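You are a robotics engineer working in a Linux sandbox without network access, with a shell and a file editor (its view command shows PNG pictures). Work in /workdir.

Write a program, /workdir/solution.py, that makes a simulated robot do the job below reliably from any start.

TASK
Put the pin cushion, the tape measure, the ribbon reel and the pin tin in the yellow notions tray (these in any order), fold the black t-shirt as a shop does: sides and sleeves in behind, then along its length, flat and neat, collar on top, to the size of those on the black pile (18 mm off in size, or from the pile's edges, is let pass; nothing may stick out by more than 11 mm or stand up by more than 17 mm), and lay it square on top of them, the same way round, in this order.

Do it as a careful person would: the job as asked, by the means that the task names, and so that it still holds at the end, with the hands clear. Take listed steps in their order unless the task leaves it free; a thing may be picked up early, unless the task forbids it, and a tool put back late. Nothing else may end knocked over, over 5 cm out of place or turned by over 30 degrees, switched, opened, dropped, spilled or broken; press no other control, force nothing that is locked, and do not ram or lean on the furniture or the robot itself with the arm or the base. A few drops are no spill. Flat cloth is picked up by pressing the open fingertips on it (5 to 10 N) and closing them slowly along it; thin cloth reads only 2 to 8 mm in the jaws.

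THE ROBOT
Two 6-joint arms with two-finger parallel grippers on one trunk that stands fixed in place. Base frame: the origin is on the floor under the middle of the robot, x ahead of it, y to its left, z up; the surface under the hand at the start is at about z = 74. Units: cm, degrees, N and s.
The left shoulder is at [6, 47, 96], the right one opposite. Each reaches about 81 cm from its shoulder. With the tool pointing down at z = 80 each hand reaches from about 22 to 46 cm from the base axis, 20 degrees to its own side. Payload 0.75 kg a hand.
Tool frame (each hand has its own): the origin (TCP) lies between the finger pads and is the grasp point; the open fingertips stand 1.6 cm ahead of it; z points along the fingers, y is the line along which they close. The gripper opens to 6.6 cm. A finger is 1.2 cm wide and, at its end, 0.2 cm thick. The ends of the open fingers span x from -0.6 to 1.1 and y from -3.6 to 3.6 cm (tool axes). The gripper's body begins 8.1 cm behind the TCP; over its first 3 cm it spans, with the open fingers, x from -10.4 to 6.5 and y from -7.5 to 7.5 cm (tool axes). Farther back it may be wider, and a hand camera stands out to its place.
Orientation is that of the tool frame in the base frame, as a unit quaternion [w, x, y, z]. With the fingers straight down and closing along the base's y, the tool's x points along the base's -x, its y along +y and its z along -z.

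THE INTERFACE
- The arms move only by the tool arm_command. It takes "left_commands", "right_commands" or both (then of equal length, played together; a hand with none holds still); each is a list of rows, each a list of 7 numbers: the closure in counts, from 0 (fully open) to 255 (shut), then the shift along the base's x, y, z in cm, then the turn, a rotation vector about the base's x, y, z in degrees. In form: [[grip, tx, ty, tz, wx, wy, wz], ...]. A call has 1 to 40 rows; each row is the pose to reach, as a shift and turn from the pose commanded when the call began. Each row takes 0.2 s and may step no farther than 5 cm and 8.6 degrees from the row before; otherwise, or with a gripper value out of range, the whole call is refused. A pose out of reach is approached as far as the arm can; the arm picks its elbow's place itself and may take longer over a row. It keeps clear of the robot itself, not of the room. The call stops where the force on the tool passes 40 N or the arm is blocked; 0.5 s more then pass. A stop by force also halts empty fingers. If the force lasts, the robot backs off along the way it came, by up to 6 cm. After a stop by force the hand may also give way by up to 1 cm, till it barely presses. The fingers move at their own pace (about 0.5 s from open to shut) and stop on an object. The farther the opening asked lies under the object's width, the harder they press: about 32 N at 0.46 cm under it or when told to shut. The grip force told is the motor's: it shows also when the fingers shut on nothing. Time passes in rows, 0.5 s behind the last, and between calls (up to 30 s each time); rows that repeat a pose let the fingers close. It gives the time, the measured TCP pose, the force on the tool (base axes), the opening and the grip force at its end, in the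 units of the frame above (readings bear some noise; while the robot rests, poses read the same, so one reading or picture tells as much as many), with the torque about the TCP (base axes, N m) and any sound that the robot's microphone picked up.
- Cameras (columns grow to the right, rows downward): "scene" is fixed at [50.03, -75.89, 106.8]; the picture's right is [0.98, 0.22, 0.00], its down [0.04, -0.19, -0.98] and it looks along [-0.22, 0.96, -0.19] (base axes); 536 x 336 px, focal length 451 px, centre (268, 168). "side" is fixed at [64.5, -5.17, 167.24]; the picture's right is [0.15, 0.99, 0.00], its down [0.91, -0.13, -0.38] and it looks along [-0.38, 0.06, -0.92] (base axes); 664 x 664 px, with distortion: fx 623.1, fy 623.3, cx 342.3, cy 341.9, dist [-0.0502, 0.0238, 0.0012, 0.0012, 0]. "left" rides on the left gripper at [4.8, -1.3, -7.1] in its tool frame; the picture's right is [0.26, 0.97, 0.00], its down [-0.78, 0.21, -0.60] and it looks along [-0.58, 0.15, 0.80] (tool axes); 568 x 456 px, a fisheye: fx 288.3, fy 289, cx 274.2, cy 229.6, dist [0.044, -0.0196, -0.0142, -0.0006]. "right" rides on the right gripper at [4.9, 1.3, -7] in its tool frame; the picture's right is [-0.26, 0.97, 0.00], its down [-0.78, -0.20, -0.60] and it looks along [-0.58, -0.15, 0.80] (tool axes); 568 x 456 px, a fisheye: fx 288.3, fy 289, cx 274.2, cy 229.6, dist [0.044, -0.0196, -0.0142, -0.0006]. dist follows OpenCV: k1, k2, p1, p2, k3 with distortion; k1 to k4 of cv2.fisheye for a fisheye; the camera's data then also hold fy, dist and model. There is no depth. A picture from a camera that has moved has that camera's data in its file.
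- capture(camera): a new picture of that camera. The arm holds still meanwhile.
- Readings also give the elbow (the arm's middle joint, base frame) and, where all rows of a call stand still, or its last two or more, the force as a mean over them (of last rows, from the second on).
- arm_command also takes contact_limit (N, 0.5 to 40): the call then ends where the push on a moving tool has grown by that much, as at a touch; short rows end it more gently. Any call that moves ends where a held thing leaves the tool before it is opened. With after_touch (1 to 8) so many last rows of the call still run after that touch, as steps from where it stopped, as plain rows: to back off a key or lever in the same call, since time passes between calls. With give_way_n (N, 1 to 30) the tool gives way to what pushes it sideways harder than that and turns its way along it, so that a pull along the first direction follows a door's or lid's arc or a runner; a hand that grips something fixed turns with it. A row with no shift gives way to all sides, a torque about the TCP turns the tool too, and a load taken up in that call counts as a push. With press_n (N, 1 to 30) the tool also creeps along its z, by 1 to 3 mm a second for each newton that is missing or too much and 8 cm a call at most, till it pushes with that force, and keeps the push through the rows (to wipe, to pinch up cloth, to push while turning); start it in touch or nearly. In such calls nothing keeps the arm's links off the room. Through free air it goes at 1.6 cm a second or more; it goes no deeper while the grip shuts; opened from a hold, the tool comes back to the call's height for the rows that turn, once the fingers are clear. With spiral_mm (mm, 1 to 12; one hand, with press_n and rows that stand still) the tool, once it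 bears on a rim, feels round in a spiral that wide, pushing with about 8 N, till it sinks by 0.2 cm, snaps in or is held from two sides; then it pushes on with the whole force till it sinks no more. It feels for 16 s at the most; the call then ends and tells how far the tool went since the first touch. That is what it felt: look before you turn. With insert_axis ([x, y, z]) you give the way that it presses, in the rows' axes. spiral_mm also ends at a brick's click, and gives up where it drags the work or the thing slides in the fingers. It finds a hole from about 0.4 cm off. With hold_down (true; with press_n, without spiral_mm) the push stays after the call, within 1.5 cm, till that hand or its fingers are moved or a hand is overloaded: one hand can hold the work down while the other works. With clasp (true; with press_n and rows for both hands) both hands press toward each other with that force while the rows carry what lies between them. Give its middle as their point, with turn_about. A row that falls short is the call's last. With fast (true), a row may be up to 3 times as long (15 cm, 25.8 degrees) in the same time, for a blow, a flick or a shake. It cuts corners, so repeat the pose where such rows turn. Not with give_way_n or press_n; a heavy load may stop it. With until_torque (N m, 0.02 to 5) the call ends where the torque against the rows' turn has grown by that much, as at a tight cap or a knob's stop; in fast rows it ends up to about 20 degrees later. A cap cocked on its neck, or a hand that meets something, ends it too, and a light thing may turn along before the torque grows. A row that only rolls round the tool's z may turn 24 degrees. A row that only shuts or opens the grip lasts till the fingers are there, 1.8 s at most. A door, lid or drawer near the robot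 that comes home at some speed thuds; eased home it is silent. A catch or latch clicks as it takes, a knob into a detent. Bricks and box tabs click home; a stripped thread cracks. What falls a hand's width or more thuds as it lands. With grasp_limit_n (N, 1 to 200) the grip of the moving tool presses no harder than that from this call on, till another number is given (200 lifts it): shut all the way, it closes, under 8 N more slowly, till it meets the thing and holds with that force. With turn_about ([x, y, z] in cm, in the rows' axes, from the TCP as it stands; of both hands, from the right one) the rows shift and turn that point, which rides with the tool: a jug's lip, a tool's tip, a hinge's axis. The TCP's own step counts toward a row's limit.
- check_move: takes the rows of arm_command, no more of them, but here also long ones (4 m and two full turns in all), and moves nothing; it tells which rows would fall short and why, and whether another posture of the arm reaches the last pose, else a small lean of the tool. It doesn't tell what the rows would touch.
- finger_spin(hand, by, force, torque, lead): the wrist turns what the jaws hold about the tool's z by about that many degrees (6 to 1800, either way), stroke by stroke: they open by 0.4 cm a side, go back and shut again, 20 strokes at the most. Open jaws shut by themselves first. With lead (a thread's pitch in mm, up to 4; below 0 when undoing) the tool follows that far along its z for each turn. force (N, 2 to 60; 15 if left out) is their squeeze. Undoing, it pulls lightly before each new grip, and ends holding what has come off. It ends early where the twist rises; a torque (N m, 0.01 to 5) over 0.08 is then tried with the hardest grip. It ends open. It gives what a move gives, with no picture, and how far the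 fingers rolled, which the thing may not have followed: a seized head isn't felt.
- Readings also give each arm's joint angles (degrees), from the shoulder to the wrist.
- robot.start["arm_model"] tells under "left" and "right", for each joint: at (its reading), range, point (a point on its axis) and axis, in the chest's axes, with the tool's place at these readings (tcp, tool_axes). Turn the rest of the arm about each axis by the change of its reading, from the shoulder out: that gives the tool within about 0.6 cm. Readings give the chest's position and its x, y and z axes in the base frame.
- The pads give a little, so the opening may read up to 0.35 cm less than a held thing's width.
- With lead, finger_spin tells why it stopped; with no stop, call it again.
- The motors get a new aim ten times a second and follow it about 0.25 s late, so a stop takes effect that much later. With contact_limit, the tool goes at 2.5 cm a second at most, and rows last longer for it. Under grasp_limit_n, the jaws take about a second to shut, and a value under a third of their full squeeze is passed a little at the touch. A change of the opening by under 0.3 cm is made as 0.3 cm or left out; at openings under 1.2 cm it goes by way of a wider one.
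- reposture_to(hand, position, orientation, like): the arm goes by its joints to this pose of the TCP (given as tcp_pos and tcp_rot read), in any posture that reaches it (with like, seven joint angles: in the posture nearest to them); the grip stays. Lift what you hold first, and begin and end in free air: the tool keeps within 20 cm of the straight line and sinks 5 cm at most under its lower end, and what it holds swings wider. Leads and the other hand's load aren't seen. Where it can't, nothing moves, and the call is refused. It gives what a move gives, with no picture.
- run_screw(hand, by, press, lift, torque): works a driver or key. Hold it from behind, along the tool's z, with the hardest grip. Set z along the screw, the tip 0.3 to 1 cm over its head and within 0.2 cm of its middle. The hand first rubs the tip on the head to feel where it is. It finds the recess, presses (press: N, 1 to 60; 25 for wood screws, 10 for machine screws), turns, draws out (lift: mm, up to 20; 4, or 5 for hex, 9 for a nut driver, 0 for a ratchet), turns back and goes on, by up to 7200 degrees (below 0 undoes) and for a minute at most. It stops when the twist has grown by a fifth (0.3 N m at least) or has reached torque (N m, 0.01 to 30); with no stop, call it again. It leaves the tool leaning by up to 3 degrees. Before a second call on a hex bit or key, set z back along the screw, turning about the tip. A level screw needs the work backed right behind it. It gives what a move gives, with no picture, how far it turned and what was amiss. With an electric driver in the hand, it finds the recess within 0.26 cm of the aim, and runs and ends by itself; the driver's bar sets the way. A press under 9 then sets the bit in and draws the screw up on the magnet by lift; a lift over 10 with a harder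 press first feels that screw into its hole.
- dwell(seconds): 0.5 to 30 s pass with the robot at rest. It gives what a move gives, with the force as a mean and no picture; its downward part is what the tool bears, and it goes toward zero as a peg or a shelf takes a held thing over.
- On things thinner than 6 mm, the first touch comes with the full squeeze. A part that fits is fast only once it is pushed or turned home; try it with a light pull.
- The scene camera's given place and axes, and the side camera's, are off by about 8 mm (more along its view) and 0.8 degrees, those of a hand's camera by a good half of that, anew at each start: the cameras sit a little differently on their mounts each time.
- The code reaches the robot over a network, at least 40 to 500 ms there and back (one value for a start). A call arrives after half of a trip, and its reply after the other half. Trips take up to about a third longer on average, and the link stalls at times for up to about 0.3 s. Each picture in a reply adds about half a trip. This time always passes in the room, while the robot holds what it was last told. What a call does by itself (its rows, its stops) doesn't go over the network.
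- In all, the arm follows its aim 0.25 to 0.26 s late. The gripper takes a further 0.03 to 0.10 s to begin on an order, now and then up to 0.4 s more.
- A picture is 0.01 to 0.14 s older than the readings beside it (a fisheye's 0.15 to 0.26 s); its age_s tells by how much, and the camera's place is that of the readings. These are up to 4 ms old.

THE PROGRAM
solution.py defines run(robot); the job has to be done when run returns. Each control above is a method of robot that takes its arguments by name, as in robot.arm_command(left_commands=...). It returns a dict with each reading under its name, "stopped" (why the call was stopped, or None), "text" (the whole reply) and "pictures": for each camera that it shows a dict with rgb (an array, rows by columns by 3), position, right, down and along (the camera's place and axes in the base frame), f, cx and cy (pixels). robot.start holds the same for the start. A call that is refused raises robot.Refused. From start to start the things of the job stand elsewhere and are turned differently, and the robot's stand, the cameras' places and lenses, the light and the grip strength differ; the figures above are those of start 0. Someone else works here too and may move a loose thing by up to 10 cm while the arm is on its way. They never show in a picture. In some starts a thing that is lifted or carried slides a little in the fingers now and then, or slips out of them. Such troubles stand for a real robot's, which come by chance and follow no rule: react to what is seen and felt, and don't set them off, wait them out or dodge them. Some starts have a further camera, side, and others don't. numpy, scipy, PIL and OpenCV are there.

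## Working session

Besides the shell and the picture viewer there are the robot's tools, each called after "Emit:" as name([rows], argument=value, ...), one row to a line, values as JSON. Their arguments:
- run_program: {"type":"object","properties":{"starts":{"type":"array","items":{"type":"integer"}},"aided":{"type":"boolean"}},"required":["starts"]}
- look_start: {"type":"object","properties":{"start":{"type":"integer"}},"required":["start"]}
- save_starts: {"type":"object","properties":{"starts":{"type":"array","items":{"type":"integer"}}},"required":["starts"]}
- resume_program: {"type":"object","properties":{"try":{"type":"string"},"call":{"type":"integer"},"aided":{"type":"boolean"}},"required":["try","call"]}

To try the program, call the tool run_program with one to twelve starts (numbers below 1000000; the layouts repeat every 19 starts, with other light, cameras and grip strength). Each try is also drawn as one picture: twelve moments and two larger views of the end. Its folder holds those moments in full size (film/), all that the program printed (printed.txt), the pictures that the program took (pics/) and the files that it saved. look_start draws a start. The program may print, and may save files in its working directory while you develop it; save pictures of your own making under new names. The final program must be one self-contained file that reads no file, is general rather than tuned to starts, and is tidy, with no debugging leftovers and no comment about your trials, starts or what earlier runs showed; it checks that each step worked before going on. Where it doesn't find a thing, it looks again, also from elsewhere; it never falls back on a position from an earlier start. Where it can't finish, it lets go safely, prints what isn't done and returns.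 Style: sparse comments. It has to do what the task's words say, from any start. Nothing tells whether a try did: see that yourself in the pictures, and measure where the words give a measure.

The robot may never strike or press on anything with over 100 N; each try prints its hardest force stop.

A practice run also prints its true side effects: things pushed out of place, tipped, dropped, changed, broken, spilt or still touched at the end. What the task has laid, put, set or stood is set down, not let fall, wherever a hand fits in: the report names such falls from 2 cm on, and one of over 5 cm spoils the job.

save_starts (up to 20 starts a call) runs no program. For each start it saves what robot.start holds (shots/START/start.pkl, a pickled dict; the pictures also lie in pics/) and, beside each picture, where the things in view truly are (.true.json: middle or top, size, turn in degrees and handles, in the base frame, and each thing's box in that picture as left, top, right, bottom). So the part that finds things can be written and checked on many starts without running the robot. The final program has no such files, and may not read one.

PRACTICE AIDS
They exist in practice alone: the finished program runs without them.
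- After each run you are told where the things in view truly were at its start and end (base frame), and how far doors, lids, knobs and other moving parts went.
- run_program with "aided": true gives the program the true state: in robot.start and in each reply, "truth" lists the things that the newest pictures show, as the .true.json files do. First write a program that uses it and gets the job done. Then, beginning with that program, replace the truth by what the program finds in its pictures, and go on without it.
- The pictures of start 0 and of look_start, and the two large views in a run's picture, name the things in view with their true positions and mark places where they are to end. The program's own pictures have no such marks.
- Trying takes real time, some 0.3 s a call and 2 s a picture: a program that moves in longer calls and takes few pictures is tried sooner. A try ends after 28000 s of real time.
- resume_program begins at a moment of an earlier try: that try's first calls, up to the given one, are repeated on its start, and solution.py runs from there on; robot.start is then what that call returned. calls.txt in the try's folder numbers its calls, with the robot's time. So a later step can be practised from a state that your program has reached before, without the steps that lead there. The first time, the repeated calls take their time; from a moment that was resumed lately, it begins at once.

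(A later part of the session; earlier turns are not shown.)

```bash
cd /workdir/dev; cat d_spread.py e_fold.py
```

```text
# ---------------------------------------------------------------- spreading the shirt out

LENGTH, HALF = 48.5, 17.2
SHAPE = np.array([[-1.3, 0], [-1, 3], [0, 5.2], [-5.5, 17.5], [-9, 24.5], [-18.5, 21.5], [-19.5, HALF], [-LENGTH, HALF]])


class Spreader(Cloth):
    """Works the shirt from any heap to lying flat, face down, with its hem toward the robot."""

    def trail(self, hand):
        """Lets the shirt hang from one hand, then draws it out over the table, so that its lowest point trails last."""
        s, free, arms = SIDE[hand], other(hand), self.arms
        x = max(self.near + 15, 38)
        top = np.array([x, s * (47 - np.sqrt(70 ** 2 - (x - 6) ** 2)), 132])
        end = np.array([x - 8, top[1] + 57 * s, 91])
        self.bear({hand: [(arms.aim[hand][0] + 8 * UP, None, None), (top, tool(radial(hand, top), 60), None), STILL, STILL,
                          (end, tool(radial(hand, end), 15), None)],
                   free: [(arms.aim[free][0] + 8 * UP, None, OPEN), ((x - 10, -38 * s, 104), tool(), None), STILL, STILL,
                          ((x - 5, -5 * s, 104), tool(), None)]}, [hand], rest=2)
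        return unit(top[:2] - end[:2])

    def take_lowest(self, hand, way):
        watch = self.arms.aim[hand]
        for depth in (1.5, 2.5, 4):
            if self.silhouette([self.eyes.picture(hand)]):
                log("LOWEST", hand, self.extreme(way))
                side_shot(self.arms)
                if self.pinch({hand: self.corner(self.extreme(way), depth)}):
                    return
                self.let_go([hand])
                self.arms.go(hand, *watch, OPEN, rest=2)
            else:
                self.arms.go(hand, watch[0] - at(3 * depth * way, -4), rest=2)
        raise Slip("the shirt's lowest point could not be pinched")

    def chain(self, hand):
        """From one hold, the hands take the lowest point in turn, till they have two corners far apart."""
        for _ in range(3):
            self.take_lowest(other(hand), self.trail(hand))
            span, hand = norm(self.arms.tip("left") - self.arms.tip("right")) + 2, other(hand)
            log("SPAN", span)
            if span > 47:
                break
        self.stretch(span, self.near + 3.5, 35)
        self.regrasped = False

    def side_by_side(self, span, yaw, toward, points, **options):
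        """Moves both hands, span apart, through points (x, z, tilt)."""
        self.bear({h: [((x, s * span / 2, z), tool(-yaw * s, tilt, -toward * s), None) for x, z, tilt in points]
                   for h, s in SIDE.items()}, **options)

    def raise_both(self, z):
        self.bear({h: [(at(self.arms.aim[h][0], z), None, None)] for h in HANDS})

    def stretch(self, span, end, drop):
        """Hangs the shirt between the hands and lays it down toward the robot."""
        end = max(end, 28)
        self.raise_both(92)
        self.side_by_side(span, 50, 50, [(48, TABLE + drop + 8, 40), (end + drop + 3, TABLE + drop + 4, 50), (end, TABLE + 2, 10)])
        self.let_go(HANDS)

    def span(self, grasped):
        """How far apart the hands can hold what they have just taken from the table."""
        if not grasped:
            self.let_go(HANDS)
            raise Slip("a corner of the shirt could not be pinched")
        return norm(self.arms.aim["left"][0] - self.arms.aim["right"][0]) + 0.6

    def sleeves(self):
        """If the shirt lies folded from a hem corner to a sleeve: where to pinch that sleeve and the one that shows beyond."""
        tips = {h: self.extreme([-0.4, s]) for h, s in SIDE.items()}
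        fold = Frame((tips["left"] + tips["right"]) / 2, heading(tips["left"] - tips["right"]) - 90)
        far = self.extreme(along(fold.yaw))
        ahead, left = fold.local(far)
        log("diagonal?", tips, ahead, left)
        if norm(tips["left"] - tips["right"]) > 47 and 21 < ahead < 39 and 3 < abs(left) < 22:
            tips["left" if left > 0 else "right"] = far
            return {h: self.corner(tip) for h, tip in tips.items()}

    def hem(self, way):
        """Frame in the middle of the hem, and half its length, if it lies open at the far (way 1) or the near (way -1) side."""
        left, right = self.extreme([way, 1]), self.extreme([way, -1])
        edge, half = Frame((left + right) / 2, heading(left - right) - 90), norm(left - right) / 2
        body = sorted([-1.5 * way, -15 * way])
        inside = self.covered(edge, body, (2 - half, half - 2))
        beside = self.covered(edge, body, (half + 2.5, half + 6)) + self.covered(edge, body, (-half - 6, -half - 2.5))
        log("hem?", left, right, half, inside, beside)
        if abs(half - HALF) < 1.8 and inside > 0.94 and beside < 0.1:
            return edge, half

    def lay_by_hem(self, edge, half, way):
        """Hangs the shirt from the corners of its hem and draws it down toward the robot in one sweep."""
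        corners = {h: edge.place(0, s * (half - 0.7)) for h, s in SIDE.items()}
        span = self.span(self.pegs({h: (xy, edge.yaw + 90 + 90 * way, level_tool(h, xy, edge.yaw + 90)) for h, xy in corners.items()}))
        self.raise_both(84)
        self.side_by_side(span, 90, 22, [(48, 125, 60)])
        self.side_by_side(span, 90, 22, [(71, 124, 80), (69, 116, 72), (50, 97, 45), (30, 77, 10), (24.5, 75.3, 0)], step=4.6, turn=8)
        self.lay_down(HANDS, 180, 1.5)

    def fit_shape(self):
        """Frame between the collar's tips of a shirt that lies flat, collar away; None if it does not."""
        sheet = Chart(-75, 25, -45, 45, 0.3)
        polygon = (np.vstack([SHAPE, SHAPE[::-1] * [1, -1]]) - sheet.origin)[:, ::-1] / sheet.cell
        inside = cv2.fillPoly(np.zeros(sheet.x.shape, np.uint8), [np.round(polygon).astype(np.int32)], 1)
        depth = sheet.cell * (ndimage.distance_transform_edt(inside) - ndimage.distance_transform_edt(1 - inside))
        edge = outline(self.chart, self.mask)
        edge = edge[edge[:, 0] > self.near + 1.5]

        def misses(pose):
            return sheet.sample(depth, Frame(pose, pose[2]).local(edge))

        start = [edge[:, 0].max(), self.chart.y[self.mask].mean(), 0]
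        pose = least_squares(misses, start, loss="cauchy", x_scale=[1, 1, 2], max_nfev=40).x
        frame = Frame(pose, pose[2])
        body = np.abs(frame.local(edge)[:, 1]) < HALF + 2
        log("flat?", pose, np.percentile(np.abs(misses(pose)[body]), [50, 90, 100]), self.chart.area(self.print))
        if np.percentile(np.abs(misses(pose)[body]), 90) < 2 and abs(frame.yaw) < 20:
            return frame

    def take_any(self):
        """Pinches a tip within reach: the one farthest from the shirt's middle, and the next time the one farthest ahead."""
        middle = self.chart.xy[self.mask].mean(0)
        hand = "right" if middle[1] < 3 else "left"
        self.arms.go(other(hand), (34, -34 * SIDE[hand], 108))
        self.silhouette(self.pictures + [self.eyes.look_at(hand, middle, 38, -10 * SIDE[hand])])
        edge = outline(self.chart, self.mask)
        score = edge[:, 0] if self.takes % 2 else np.linalg.norm(edge - middle, axis=1)
        score = score - 5 * np.maximum(np.linalg.norm(edge - SHOULDER[hand][:2], axis=1) - 68, 0)
        score -= 5 * np.maximum(max(self.near, 25) + 2 - edge[:, 0], 0)
        self.takes += 1
        for depth in (1.5, 4, 7):
            if self.pinch({hand: self.corner(edge[score.argmax()], depth)}):
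                return
            self.let_go([hand])

    def advance(self):
        """One step toward the flat lay, chosen by how the shirt lies; returns its frame once it is flat and face down."""
        for hand in HANDS:
            if self.holds(hand):
                return self.chain(hand)
        self.survey()
        side_shot(self.arms)
        frame = self.fit_shape()
        if frame and self.chart.area(self.print) < 10:
            return frame
        if frame:
            # Face up: with the hands on each other's sides of the shirt, the next lay comes out face down.
            self.pinch({"right": (frame.place(max(self.near + 4, 31) - frame.origin[0], 11), 70)})
        elif hem := self.hem(1):
            edge, half = hem
            if max(distance(h, edge.place(0, half * s)) for h, s in SIDE.items()) > 67:
                self.shove(edge, Frame((58, 0), 0), -9, 11)
            else:
                self.lay_by_hem(edge, half, 1)
        elif not self.regrasped and (grasps := self.sleeves()):
            self.stretch(self.span(self.pinch(grasps)), 28, 38)
            self.regrasped = True
        else:
            self.take_any()


# ---------------------------------------------------------------- folding

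def inward(hand, yaw, tilt=24):
    """Closing along the heading yaw and leaning off the other hand, so that the two fit side by side."""
    return tool(yaw - 90 * SIDE[hand], tilt)


class Folder(Spreader):

    def pat(self, pats, z=TABLE):
        """pats: {hand: [(xy, rot)]}. Presses the open fingertips down there to set the creases."""
        paths = {h: [] for h in pats}
        for h in pats:
            for xy, rot in pats[h]:
                lean = 0.9 * norm(leaning(h, at(xy, z), rot).apply([0, 0, 1.0])[:2])
                paths[h] += [(at(xy, z + lean + dz), rot, counts(5.0)) for dz in (5.5, 1.5, -0.3, -0.3, 5.5)]
        self.arms.move(paths)

    def outline_frame(self, yaw, size):
        """Frame in the middle of the oblong silhouette, with its length and its width."""
        chart = self.chart
        core = chart.grown(chart.grown(self.mask, -2), 2)
        middle, angle, *_ = chart.box(core)
        pose, size = fit_rectangle(outline(chart, self.mask)[None], (*middle, yaw + wrap(angle - yaw, 90)), np.array(size), 3.0)
        frame = Frame(pose, pose[2])
        ahead = frame.local(chart.xy[self.mask])[:, 0]
        return Frame(frame.place((ahead.max() + ahead.min()) / 2, 0), pose[2]), np.ptp(ahead) + chart.cell, size[1] + chart.cell

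    def end_of(self, frame, left, sign):
        """How far ahead (sign 1) or back (sign -1) the silhouette reaches on a line along the frame."""
        points = frame.local(self.chart.xy[self.mask])
        return sign * (np.max(sign * points[np.abs(points[:, 1] - left) < 0.7, 0], initial=-99) + self.chart.cell / 2)

    def side_of(self, frame, ahead, sign):
        """How far to the left (sign 1) or the right (sign -1) the silhouette reaches, for each step along the frame."""
        points = frame.local(self.chart.xy[self.mask])
        return np.array([np.max(sign * points[np.abs(points[:, 0] - a) < 0.5, 1], initial=0) for a in ahead]) + self.chart.cell / 2

    def flip(self, hand, tip, frame, goal, lean=0):
        """Pegs a tip of the silhouette and lays it over in a low arc, turned as a mirror along the frame would turn it."""
        arms, s = self.arms, SIDE[hand]
        into = self.corner(tip)[1]
        rot = level_tool(hand, tip, into + 90)
        if not self.pegs({hand: (tip, into, rot)}, 2.0):
            self.let_go([hand])
            return False
        start, yaw = arms.aim[hand][0][:2], heading(rot.apply([-1.0, 0, 1.0]))
        turn, low = wrap(2 * (frame.yaw - yaw), 180), 1.3 + np.clip(2 * (distance(hand, goal) - 70.5), 0, 4)
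        arc = [(at(start + a * (goal - start), TABLE + 0.27 * norm(goal - start) * (1 - abs(2 * a - 1) ** 1.6) + low * min(1, 4 * a)),
                tool(yaw + a * turn, lean * a, frame.yaw + 90 * s), None) for a in np.linspace(0, 1, 9)[1:]]
        self.bear({hand: arc}, [hand], step=3)
        self.let_go([hand], 2.5, 5)
        arms.go(hand, at(start + [-4, 3 * s], 92), tool(-20 * s), OPEN)
        return True

    def fold_sleeves(self, frame):
        """Returns the frame between the collar's tips, with both sleeves laid over the back."""
        goal = Frame((max(64.5, self.near + 35), 0), 0)
        if norm(frame.origin - goal.origin) > 2:
            self.shove(frame, goal, max(self.near + 4, 32) - goal.origin[0], 12)
            self.survey()
            frame = self.fit_shape() or goal
        for h, s in SIDE.items():
            for _ in range(2):
                tip = self.extreme(turned([0.25, s], frame.yaw))
                ahead, left = frame.local(self.corner(tip, 1.3)[0])
                if self.flip(h, tip, frame, frame.place(ahead, s * 20.8 - left)):
                    break
                self.survey()
            self.survey()
            side_shot(self.arms)
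            log("SIDES", [self.side_of(frame, np.arange(-4, -30, -3), s).round(1) for s in (1, -1)], self.end_of(frame, 5, 1), self.end_of(frame, -5, 1))
        return frame

    def fold_sides(self, frame):
        """Slides the hem onto the table and lays its corners over."""
        goal = Frame((max(self.near + 2.5, 28) + LENGTH, 0), 0)
        self.shove(frame, goal, 63.5 - goal.origin[0], 8.5, 0.7)
        self.survey()
        side_shot(self.arms)
        levels = np.arange(-7, -17, -2)
        middle = np.median(self.side_of(goal, levels, 1) - self.side_of(goal, levels, -1)) / 2
        back = self.end_of(goal, middle, -1)
        hem = (self.side_of(goal, [back + 3], 1)[0] - self.side_of(goal, [back + 3], -1)[0]) / 2
        log("HEM", middle, back, hem, self.end_of(goal, middle + 5, 1), self.end_of(goal, middle - 5, 1))
        frame = Frame(goal.place(back, hem), np.degrees(np.arctan2(middle - hem, -11 - back)))
        for h, s in SIDE.items():
            for _ in range(2):
                if self.flip(h, self.extreme(turned([-0.4, s], frame.yaw)), frame, frame.place(0.9, 3 * s), 15):
                    break
                self.survey()

    def fold_lengthwise(self):
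        arms = self.arms
        self.survey()
        frame, length, width = self.outline_frame(0, (46, 21))
        lefts = {h: s * (width / 2 - 2.2) for h, s in SIDE.items()}
        hem = {h: self.end_of(frame, lefts[h], -1) for h in HANDS}
        log("STRIP", frame.origin, frame.yaw, length, width, hem, [self.side_of(frame, np.arange(21, -24, -4), s).round(1) for s in (1, -1)])
        side_shot(arms)
        self.pegs({h: (frame.place(hem[h], lefts[h]), frame.yaw, inward(h, frame.yaw)) for h in HANDS}, 2.0)
        line = Frame(frame.place((24 - frame.origin[0]) / along(frame.yaw)[0], 0), frame.yaw)
        top = length / 2 - np.mean(list(hem.values())) - 10.5
        self.carry(lefts, [(line, 2.5, 5), (line, -1, 20), (line, 0.3 * top, 20), (line, top - 12, 14)], rest=2)
        line, top = self.collar_end(line, top)
        self.carry(lefts, [(line, top - 6, 9), (line, top - 1.0, 4), (line, top + 1.2, 1.8)], step=2)
        self.lay_down(HANDS, line.yaw)

    def carry(self, lefts, points, step=3.0, **options):
        """Moves both hands side by side through points (frame, ahead, height over the table)."""
        self.bear({h: [(at(f.place(ahead, lefts[h]), TABLE + z), inward(h, f.yaw), None) for f, ahead, z in points]
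                               for h in HANDS}, step=step, **options)

    def collar_end(self, line, top):
        """Looks past the held hem: the line through the middle of the shoulders, and how far along it the collar ends."""
        chart = Chart(top - 6, top + 6, -15, 15, 0.2)
        window = Chart(0, 1, 0, 1, 0.2)
        window.xy, window.x = line.origin + turned(chart.xy, line.yaw), chart.x
        black = np.ones(chart.x.shape, bool)
        for h in HANDS:
            colour, seen = self.eyes.picture(h).top(window, TABLE + 0.5)
            black &= dark(colour) | ~seen
        points = chart.xy[chart.blobs(chart.grown(chart.grown(black, -0.2), 0.2), 1)[0]]
        end = points[:, 0].max()
        band = points[np.abs(points[:, 0] - end + 3.8) < 0.6, 1]
        log("COLLAR end", top, end, band.min(), band.max(), line.place(end, (band.min() + band.max()) / 2))
        if abs(end - top) > 5 or not 17 < np.ptp(band) < 24:
            return line, top
        return Frame(line.place(0, (band.min() + band.max()) / 2), line.yaw), end

    def bundle(self, yaw=0.0):
        self.survey()
        frame, length, width = self.outline_frame(yaw, (24, 21))
        log("BUNDLE", frame.origin, frame.yaw, length, width)
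        return frame, length, width

    def set_aside(self):
        """Sets the side creases, then slides the folded shirt to the left under a light press."""
        arms, hand = self.arms, "left"
        frame, length, width = self.bundle()
        self.pat({h: [(frame.place(a, s * (width / 2 - 1.3)), inward(h, frame.yaw)) for a in (length / 2 - 4.5, length / 2 - 13.5)]
                  for h, s in SIDE.items()})
        arms.go("right", (32, -32, 100), tool(), OPEN)
        spot = np.array([max(self.near + 18, 52), 12.0])
        rot = level_tool(hand, frame.origin, radial(hand, frame.origin))
        arms.move({hand: [(at(frame.origin, TABLE + z), rot, OPEN) for z in (8, 3, 1.1)]
                   + [(at(spot, TABLE + z), Rot.from_euler("z", -frame.yaw / 2, degrees=True) * rot, None) for z in (1.0, 8)]}, step=3)
        arms.go(hand, (36, 28, 104), tool(), OPEN)

    def lay_on_pile(self):
        arms, pile = self.arms, self.pile
        frame, length, width = self.bundle()
        lefts = {h: s * (width / 2 - 2.6) for h, s in SIDE.items()}
        self.pegs({h: (frame.place(self.end_of(frame, lefts[h], -1), lefts[h]), frame.yaw, swing(frame.yaw, 25) * inward(h, frame.yaw))
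                   for h in HANDS}, 2.4, 0.9)
        goal, hang, top = Frame(pile.pose, wrap(pile.pose[2] - 180)), 24.0, pile.height
        end = length / 2 - 1.4
        self.carry(lefts, [(frame, -length / 2 + 1.5 + 0.6 * z, z) for z in (4, 12, 20)] + [(frame, 2, top + hang + 3),
                           (goal, end - hang - 4, top + hang + 2)], rest=2)
        side_shot(arms, "scene")
        self.carry(lefts, [(goal, end - 14, top + 12)], step=2.5)
        side_shot(arms, "scene")
        self.carry(lefts, [(goal, end - 6, top + 4), (goal, end - 3, top + 2.4), (goal, end, top + 1.8)], step=2)
        side_shot(arms, "scene")
        self.lay_down(HANDS, goal.yaw)
        return goal
```

```bash
cd /workdir/dev; cat c_notions.py d_a_pile.py
```

```text
# ---------------------------------------------------------------- notions and tray

def red(c):
    return (c[..., 0] > 2 * c[..., 1:].max(-1)) & (c[..., 0] > 0.3)


def teal(c):
    return (c[..., 1] > 1.45 * c[..., 0]) & (c[..., 2] > 0.8 * c[..., 1]) & (c[..., 2] < 1.13 * c[..., 1]) & (c[..., 1] > 0.3)


def blue(c):
    return (c[..., 2] > 1.2 * c[..., 0]) & (c[..., 2] > 1.13 * c[..., 1]) & (c[..., 2] > 0.45)


def yellow(c):
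    return (c[..., 2] < 0.6 * c[..., 1]) & (c[..., 1] > 0.6 * c[..., 0]) & (c[..., 0] > 0.5)


# name: colour, height of the middle of the coloured part, area from above
NOTIONS = {"pin cushion": (red, 2.0, 16.5), "tape measure": (teal, 1.1, 20.0),
           "ribbon reel": (None, 2.2, 18.0), "pin tin": (blue, 1.0, 17.5)}
TRAY_HALF, TRAY_RIM, TRAY_FLOOR, TRAY_SPOT = 8.5, 3.0, 0.4, 3.4


def reel_in(picture, chart):
    """The reel shows as a small dark hole in a white disc."""
    colour, seen = picture.top(chart, TABLE + NOTIONS["ribbon reel"][1])
    n = len(chart.disc(2.0)) // 2
    radius = np.hypot(*np.mgrid[-n:n + 1, -n:n + 1]) * chart.cell
    hole, rim, disc = radius < 0.35, (radius > 0.7) & (radius < 0.95), (radius > 0.7) & (radius < 1.95)
    grey = shade(colour)
    white = (grey > 0.75) & (colour.min(-1) > 0.75 * colour.max(-1)) & seen
    contrast = cv2.erode(grey, rim.astype(np.uint8)) - cv2.filter2D(grey, -1, hole / hole.sum())
    contrast[~seen | (cv2.filter2D(white.astype(np.float32), -1, disc / disc.sum()) < 0.85)] = 0
    if contrast.max() < 0.15:
        return None
    peak = chart.xy.reshape(-1, 2)[contrast.argmax()]
    near = (np.linalg.norm(chart.xy - peak, axis=-1) < 0.6) & (contrast > 0.5 * contrast.max())
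    return chart.xy[near].mean(0), 0.0


def notion_in(picture, chart, name):
    test, height, area = NOTIONS[name]
    if test is None:
        return reel_in(picture, chart)
    colour, seen = picture.top(chart, TABLE + height)
    patch = chart.grown(chart.grown(test(colour) & seen, 0.6), -0.6)
    for blob in chart.blobs(patch, 0.4 * area):
        if 0.65 * area < chart.area(blob) < 2.2 * area and seen[chart.grown(blob, 0.3)].all():
            return chart.xy[blob].mean(0), chart.box(blob)[1]
    return None


def tray_in(picture, chart):
    colour, seen = picture.top(chart, TABLE + TRAY_RIM / 2)
    for blob in chart.blobs(yellow(colour) & seen, 100)[:1]:
        middle, yaw, length, width = chart.box(blob)
        if 2 * TRAY_HALF - 0.8 < width and length < 2 * TRAY_HALF + 3.5 and chart.area(blob) > 0.8 * length * width:
            return middle, yaw
    return None


def best_sighting(pictures, find):
    """Of what find() makes of each picture, that which was seen most nearly from above."""
    found = [(p, find(p)) for p in pictures]
    found = [(norm(p.place[:2] - f[0]) / (p.place[2] - TABLE), f) for p, f in found if f]
    if len(found) > 2:
        middle = np.median([f[0] for _, f in found], axis=0)
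        found = [item for item in found if norm(item[1][0] - middle) < 3] or found
    return min(found, key=lambda item: item[0])[1] if found else None


def off_square(points, middle, yaw, half):
    """Distance of points from a square; negative inside."""
    d = np.abs(turned(np.asarray(points) - middle, -yaw)) - half
    return np.linalg.norm(np.maximum(d, 0), axis=-1) + np.minimum(d.max(-1), 0)


class Notions:
    """The left hand's work: notions into the tray, and the tray out of the shirt's way and back."""

    hand = "left"

    def __init__(self, arms, eyes, pictures, near, left_end):
        self.arms, self.eyes = arms, eyes
        self.chart = Chart(near, near + 58, -25, left_end, 0.2)
        self.aside = left_end - TRAY_HALF - 1.5
        self.things = {n: best_sighting(pictures, lambda p: notion_in(p, self.chart, n)) for n in NOTIONS}
        self.tray = best_sighting(pictures, lambda p: tray_in(p, self.chart))
        self.home = None

    def search(self, what, find, guess):
        """Looks where a thing was last seen, then from elsewhere."""
        views = [] if guess is None else [(guess[0], 30, radial(self.hand, guess[0]) + 20), (guess[0], 36, -5)]
        views += [((42, 12), 40, -15), ((55, 28), 38, -10), ((36, 30), 40, 10), ((56, 6), 38, -40)]
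        for xy, height, yaw in views:
            found = find(self.eyes.look_at(self.hand, np.array(xy, float), height, yaw))
            if found:
                return found
        raise Trouble("the %s is not to be seen" % what)

    def find(self, name):
        self.things[name] = self.search(name, lambda p: notion_in(p, self.chart, name), self.things[name])
        return self.things[name]

    def find_tray(self):
        middle, yaw = self.search("tray", lambda p: tray_in(p, self.chart), self.tray)
        known = self.tray[1] if self.tray else 0.0
        self.tray = middle, known + wrap(yaw - known, 90)
        self.home = self.home or self.tray
        return self.tray

    def in_tray(self, name):
        return self.things[name] is not None and off_square(self.things[name][0], *self.tray, TRAY_HALF) < -1.5

    def loose(self):
        return [n for n in NOTIONS if not self.in_tray(n)]

    def clear_away(self):
        self.find_tray()
        for name in NOTIONS:
            if self.things[name] is None:
                self.find(name)
        for _ in range(12):
            blocking = self.make_room()
            if not self.loose():
                for name in NOTIONS:
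                    self.things[name] = notion_in(self.above_tray(name), self.chart, name) or self.find(name)
            if self.loose():
                self.put_in_tray((blocking or self.loose())[0])
            elif not blocking:
                return
        raise Trouble("not in the tray: " + ", ".join(self.loose()))

    def above_tray(self, name):
        if name == next(iter(NOTIONS)):
            self.check = self.eyes.look_at(self.hand, self.tray[0], 30, radial(self.hand, self.tray[0]) + 15)
        return self.check

    def make_room(self):
        """Slides the tray to the far left, unless notions lie in the way: those are returned."""
        middle, yaw = self.tray
        if middle[1] > min(self.aside, 38) - 2.5 and abs(wrap(yaw, 90)) < 15 and middle[0] > 57:
            return []
        blocking = None
        for x in (64, 66, 62, 68, 60):
            goal, turn = np.array([x, min(self.aside, 40)]), wrap(-yaw, 90)
            swept = [(middle + s * (goal - middle), yaw + s * turn) for s in np.linspace(0.1, 1, 10)]
            blocking = [n for n in self.loose() if min(off_square(self.things[n][0], *t, TRAY_HALF) for t in swept) < 3.2]
            if not blocking:
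                self.slide_tray(goal, yaw + turn, 2.0)
                break
        return blocking

    def put_back_tray(self):
        if self.home and (norm(self.tray[0] - self.home[0]) > 1.5 or abs(self.tray[1] - self.home[1]) > 8):
            self.find_tray()
            self.slide_tray(*self.home, 1.5)

    def slide_tray(self, goal, goal_yaw, within):
        hand, arms = self.hand, self.arms
        for _ in range(4):
            middle, yaw = self.tray
            turn = goal_yaw - yaw
            if norm(goal - middle) < within and abs(turn) < 8:
                return
            walls = [(middle + 8.3 * along(n), goal + 8.3 * along(n + turn), n) for n in yaw + 90 * np.arange(4)]
            start, end, normal = min(walls, key=lambda w: max(distance(hand, w[0]), distance(hand, w[1])))
            closing = radial(hand, start) + wrap(normal + 90 - radial(hand, start), 180)
            z, spin = TABLE + 1.0, Rot.from_euler("z", turn, degrees=True)
            rot = leaning(hand, at(start, z), tool(closing))
            rot = spin.inv() * leaning(hand, at(end, z), spin * rot)
            arms.go(hand, at(start, z + 6), rot, counts(2.6))
            arms.reach(hand, at(start, z))
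            arms.go(hand, grip=SHUT, grasp_limit_n=200)
            if 0.05 < arms.width(hand) < 1.5:
                arms.go(hand, at(end, z + 0.6), spin * rot, step=1.6, turn=3)
                arms.reach(hand, at(end, z))
                self.tray = goal, goal_yaw
            arms.go(hand, grip=counts(2.6))
            arms.go(hand, arms.aim[hand][0] + 7 * UP)
            self.find_tray()
        if norm(goal - self.tray[0]) > 2.5 * within or abs(goal_yaw - self.tray[1]) > 22:
            raise Trouble("the tray could not be slid to its place")

    def free_spot(self):
        """The farthest free quarter of the tray that the hand reaches."""
        middle, yaw = self.tray
        taken = [self.things[n][0] for n in NOTIONS if self.in_tray(n)]
        spots = [middle + turned([TRAY_SPOT, TRAY_SPOT], yaw + 90 * k) for k in range(4)]
        room = [min([norm(s - t) for t in taken] + [5.5]) for s in spots]
        reach = [distance(self.hand, s) for s in spots]
        return spots[max(range(4), key=lambda k: (reach[k] < 67, room[k], reach[k]))]

    def grasp_for(self, name, spot):
        """Yaw and tilt of the tool that keep the fingers off the neighbours and reach both places."""
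        hand = self.hand
        xy, axis = self.things[name]
        outward = radial(hand, xy)
        turns = wrap(axis - outward, 90) + np.array([0, -90, 90]) if name == "pin tin" else np.arange(-90, 91, 10)
        others = [self.things[n][0] for n in NOTIONS if n != name]
        options = []
        for yaw in outward + turns:
            fingers = xy + np.outer([-4.3, 4.3], along(yaw + 90))
            room = min([norm(f - o) - 2.7 for f in fingers for o in others] + [*off_square(fingers, *self.tray, TRAY_HALF), 1.8])
            for tilt in range(0, 36, 3):
                poses = (at(xy, TABLE), tool(yaw, tilt)), (at(spot, TABLE), tool(radial(hand, spot), tilt))
                lack = sum(Posture(hand, *pose).lack(1.6) for pose in poses)
                options.append((lack - room + 0.004 * abs(yaw - outward) + 0.02 * tilt, yaw, tilt))
        return min(options)[1:]

    def put_in_tray(self, name):
        hand, arms = self.hand, self.arms
        spot, z = self.free_spot(), TABLE + 0.55
        for _ in range(4):
            before = self.things[name][0]
            yaw, tilt = self.grasp_for(name, spot)
            back = -tool(yaw, tilt).apply([0, 0, 1.0])
            picture, = self.eyes.look({hand: (at(before, z) + 10 * back, tool(yaw, tilt))})
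            self.things[name] = notion_in(picture, Chart.around(before, 14, 0.1), name) or self.find(name)
            if norm(self.things[name][0] - before) < 1.5:
                break
        if self.in_tray(name):
            return
        yaw, tilt = self.grasp_for(name, spot)
        ahead = 0.6 * np.tan(np.radians(tilt))
        grasp = at(self.things[name][0] + ahead * along(yaw), z + 0.01 * tilt)
        arms.reach(hand, grasp + 3.5 * UP, tool(yaw, tilt))
        arms.go(hand, arms.aim[hand][0] - 3.5 * UP, step=2)
        arms.go(hand, grip=SHUT, grasp_limit_n=22)
        width, height = arms.width(hand), arms.tip(hand)[2]
        if 2.8 < width < 5.8:
            yaw = radial(hand, spot)
            goal = at(spot + ahead * along(yaw), height + TRAY_FLOOR)
            over = height + TRAY_RIM + 1.2
            carried = arms.move({hand: [(at(grasp, over), None, None), (at(goal, over), tool(yaw, tilt), None)]}, step=3.2)
            if carried and arms.width(hand) > 2.5:
                arms.go(hand, goal - 0.15 * UP, step=2)
                self.things[name] = spot, 0.0
            elif arms.width(hand) > 2.5:
                arms.go(hand, at(arms.tip(hand), height), contact_limit=8)
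        arms.go(hand, grip=counts(width + 1.2) if width > 2.8 else OPEN)
        arms.go(hand, at(arms.aim[hand][0], TABLE + 9))


# ---------------------------------------------------------------- the pile

SLAB, RIM, GYRATION = 2.07, 1.2, 10.2
SQUARE = np.array([[1, 1], [1, -1], [-1, -1], [-1, 1]])


def outline(chart, mask):
    contour = max(cv2.findContours(mask.astype(np.uint8), cv2.RETR_EXTERNAL, cv2.CHAIN_APPROX_NONE)[0], key=len)
    return chart.xy[contour[:, 0, 1], contour[:, 0, 0]]


def long_axis(points):
    return heading(np.linalg.eigh(np.cov(points.T))[1][:, -1])


def fit_rectangle(layers, pose, size, give):
    """Pose (x, y, heading) and size of the rectangle that the nearest of each point's layers lies on."""
    def misses(v):
        off = off_square(layers, v[:2], v[2], v[3:] / 2).min(0)
        return np.r_[np.sign(off) * np.sqrt(np.log1p((off / 0.5) ** 2)), (v[3:] - size) / give]

    v = least_squares(misses, np.r_[pose, size], max_nfev=40).x
    return v[:3], v[3:]


def pushed(pose, size, face, lever, slant, travel, opening=JAWS):
    """The pile's pose, and the fingers' place and heading, after a push that far right of a face's middle."""
    half = np.where(face % 2, size[1], size[0]) / 2 + RIM
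    turn = np.degrees(travel * (lever * np.cos(np.radians(slant)) - half * np.sin(np.radians(slant))) / GYRATION ** 2)
    way = pose[..., 2] + 90 * face + turn
    middle = pose[..., :2] + (travel * np.sinc(turn / 360))[..., None] * along(way + slant - turn / 2)
    lever = np.clip(lever, opening / 2 - 7.9, 7.9 - opening / 2)
    fingers = middle - half[..., None] * along(way) - lever[..., None] * along(way + 90)
    return np.concatenate([middle, (pose[..., 2] + turn)[..., None]], -1), fingers, way


def strain(hand, fingers, way):
    """The price of a push in a heading: some where the fingers have to lean, much where they cannot get to."""
    offset = fingers - SHOULDER[hand][:2]
    reach = np.linalg.norm(offset, axis=-1)
    limit = 61.5 + np.clip(4.5 + 13 * (offset * along(way)).sum(-1) / reach, 0, 4.5)
    return 0.12 * np.maximum(reach - 59.5, 0) + 0.4 * np.maximum(np.maximum(reach - limit, 29.5 - fingers[..., 0]), 0) ** 2


class Pile:
    """The pile is beyond the left hand's reach, so it is slid to where both hands can lay the shirt on it, and back."""

    def __init__(self, arms, eyes, near, pose):
        self.arms, self.eyes, self.near = arms, eyes, near
        self.pose, self.size, self.height = np.array(pose, float), np.array([22.6, 20.2]), 3 * SLAB
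        self.home, self.beside = None, []

    def corners(self):
        return self.pose[:2] + turned(SQUARE * self.size / 2, self.pose[2])

    def view(self, hand="right"):
        yaw = radial(hand, self.pose) + 10 * SIDE[hand]
        return self.eyes.look({hand: (at(self.pose[:2] - 7 * along(yaw), TABLE + 37), tool(yaw, -6))})[0]

    def measure(self):
        """Fits the pile's box to its outline in a picture from above; returns the middle of the print on top."""
        for _ in range(3):
            picture, before = self.view(), self.pose
            chart = Chart.around(before, 32, 0.2)
            colour, seen = picture.top(chart, TABLE)
            seen &= chart.x > self.near + 0.5
            for pose, half in self.beside:
                seen &= off_square(chart.xy, pose[:2], pose[2], half) > 1.5
            core = chart.grown(chart.grown(ndimage.binary_fill_holes(dark(colour) | ~seen) & seen, -1.5), 1.5)
            blobs = chart.blobs(core, 150)
            if not blobs:
                raise Trouble("the pile is not to be seen")
            blob = min(blobs, key=lambda b: norm(chart.xy[b].mean(0) - before[:2]))
            edge = outline(chart, blob)
            edge = edge[chart.sample(chart.grown(seen, -1.0), edge) > 0.5]
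            foot, high = picture.place[:2], picture.place[2] - TABLE
            layers = np.array([foot + (edge - foot) * (1 - z / high) for z in (1.0, self.height / 2, self.height - 0.8)])
            patch = chart.xy[chart.grown(blob, -1.5) & seen & ~dark(colour)]
            patch = foot + (patch - foot) * (1 - self.height / high)
            middle, yaw, *_ = chart.box(blob)
            axis = before[2] + wrap(long_axis(patch) - before[2], 180) if len(patch) > 200 else before[2]
            guess = np.r_[foot + (middle - foot) * (1 - self.height / 2 / high), axis + wrap(yaw - axis, 90)]
            self.pose, self.size = fit_rectangle(layers, guess, self.size, 0.4 if self.home is None else 0.02)
            if norm(self.pose[:2] - before[:2]) < 4:
                break
        return patch.mean(0) if len(patch) > 200 else None

    def find(self):
        """Measures the pile where it stands; the print lies toward the fold, away from the collar."""
        patch = self.measure()
        if patch is not None and (patch - self.pose[:2]) @ along(self.pose[2]) > 0:
            self.pose[2] = wrap(self.pose[2] + 180)
        self.home = self.pose.copy()

    def options(self, poses, pushes, goal):
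        """For each pose and push: the pose that it leads to, its price, and the hand that makes it."""
        face, lever, slant, travel = pushes.T
        strains = np.zeros((2, len(poses), len(pushes)))
        for share in (0, 0.5, 1):
            ends, fingers, way = pushed(poses[:, None], self.size, face, lever, slant, share * travel)
            strains = np.maximum(strains, [strain(h, fingers - 2 * (share == 0) * along(way), way) for h in HANDS])
        astray = (ends[..., 0] < min(self.near + 14, goal[0] - 2)) | (ends[..., 1] > max(goal[1], self.pose[1]) + 3)
        astray |= ends[..., 1] < min(goal[1], self.pose[1]) - 5
        price = 1 + (0.015 + 0.0005 * abs(slant)) * travel + ((ends[..., 2] - poses[:, 2:]) / 100) ** 2 + strains.min(0)
        price += 0.06 * np.maximum(ends[..., 0] - goal[0] - 5, 0) + 50 * astray
        return ends, price, 1 - strains[::-1].argmin(0)

    def plan(self, goal, leeway):
        """The first push (hand, face, lever, slant, travel) on the cheapest way to a pose; None if no push is worth making."""
        def left_over(poses):
            return 1.5 * ((wrap(poses - goal) / leeway) ** 2).sum(-1)

        cell = leeway / 2
        travels = cell[0] * np.array([1, 2, 3, 4.5, 6, 8, 10.5, 14])
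        pushes = np.array(list(product(range(4), np.linspace(-6.9, 6.9, 7), (-14, 0, 14), travels)))
        pushes = pushes[abs(pushed(np.zeros(3), self.size, *pushes.T)[0][:, 2]) < 75]
        poses, costs, firsts = self.pose[None], np.zeros(1), np.zeros((1, 0))
        best, least, visited = None, left_over(self.pose), []
        for depth in range(9):
            ends, price, hands = self.options(poses, pushes, goal)
            firsts = np.repeat(firsts, len(pushes), 0) if depth else np.c_[hands[0], pushes]
            poses, costs = ends.reshape(-1, 3), (costs[:, None] + price).ravel()
            total = costs + left_over(poses)
            if total.min() < least:
                best, least = firsts[total.argmin()], total.min()
            keep = np.flatnonzero((costs + 1 < least) & (costs < costs.min() + 4))
            keep = keep[np.argsort(costs[keep])]
            cells, cheapest = np.unique(np.round(wrap(poses[keep] - goal) / cell) @ [1, 1e3, 1e6], return_index=True)
            keep = keep[cheapest[~np.isin(cells, visited)]]
            keep, visited = keep[np.argsort(total[keep])[:2500]], np.r_[visited, cells]
            if not len(keep):
                break
            poses, costs, firsts = poses[keep], costs[keep], firsts[keep]
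        return None if best is None else (HANDS[int(best[0])], *best[1:])

    def push(self, hand, face, lever, slant, travel):
        """Pushes with the flanks of both open fingers, tips below the lowest shirt's rim, which also keeps the shirts in line."""
        arms = self.arms
        opening = JAWS
        for _ in range(2):
            ends, fingers, ways = pushed(self.pose, self.size, face, lever, slant, np.linspace(0, travel, 9), opening)
            fingers, ways = np.vstack([fingers[0] - 3 * along(ways[0]), fingers]), np.r_[ways[0], ways]
            flip = 180 * (abs(wrap(ways[5] - radial(hand, fingers[5]))) > 110)
            rots = [leaning(hand, at(xy, TABLE), tool(way + flip, 17, way)) for xy, way in zip(fingers, ways)]
            slopes = np.abs([rot.as_matrix()[2, :2] for rot in rots])
            opening = min(opening, 0.45 / (slopes[:, 1].max() + 1e-6))
        path = [(at(xy, TABLE + 0.2 + slope @ [0.9, opening / 2]), rot, counts(opening)) for xy, rot, slope in zip(fingers, rots, slopes)]
        start, rot, _ = path[0]
        if arms.move({hand: [(at(start, TABLE + 18), rot, counts(opening)), (start + 3 * UP, rot, None), path[0]]}):
            arms.move({hand: path[1:]}, step=1.4, turn=4, rest=1)
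        got = int(np.linalg.norm(fingers - arms.tip(hand)[:2], axis=1).argmin())
        self.last = arms.tip(hand), ways[got], opening
        end = arms.aim[hand][0] - at(2.5 * along(ways[got]), -0.3)
        arms.move({hand: [(end, None, None), (at(end, TABLE + 17), None, None)]})
        if hand == "left":
            arms.go(hand, (36, 28, 104), tool(), OPEN)
        self.pose = ends[max(got - 1, 0)]
        self.measure()

    def slide(self, goal, leeway):
        """Pushes the pile to a pose; returns how many times the leeway is left."""
        for _ in range(14):
            push = self.plan(goal, leeway)
            if push is None:
                break
            self.push(*push)
        return norm(wrap(self.pose - goal) / leeway)
```

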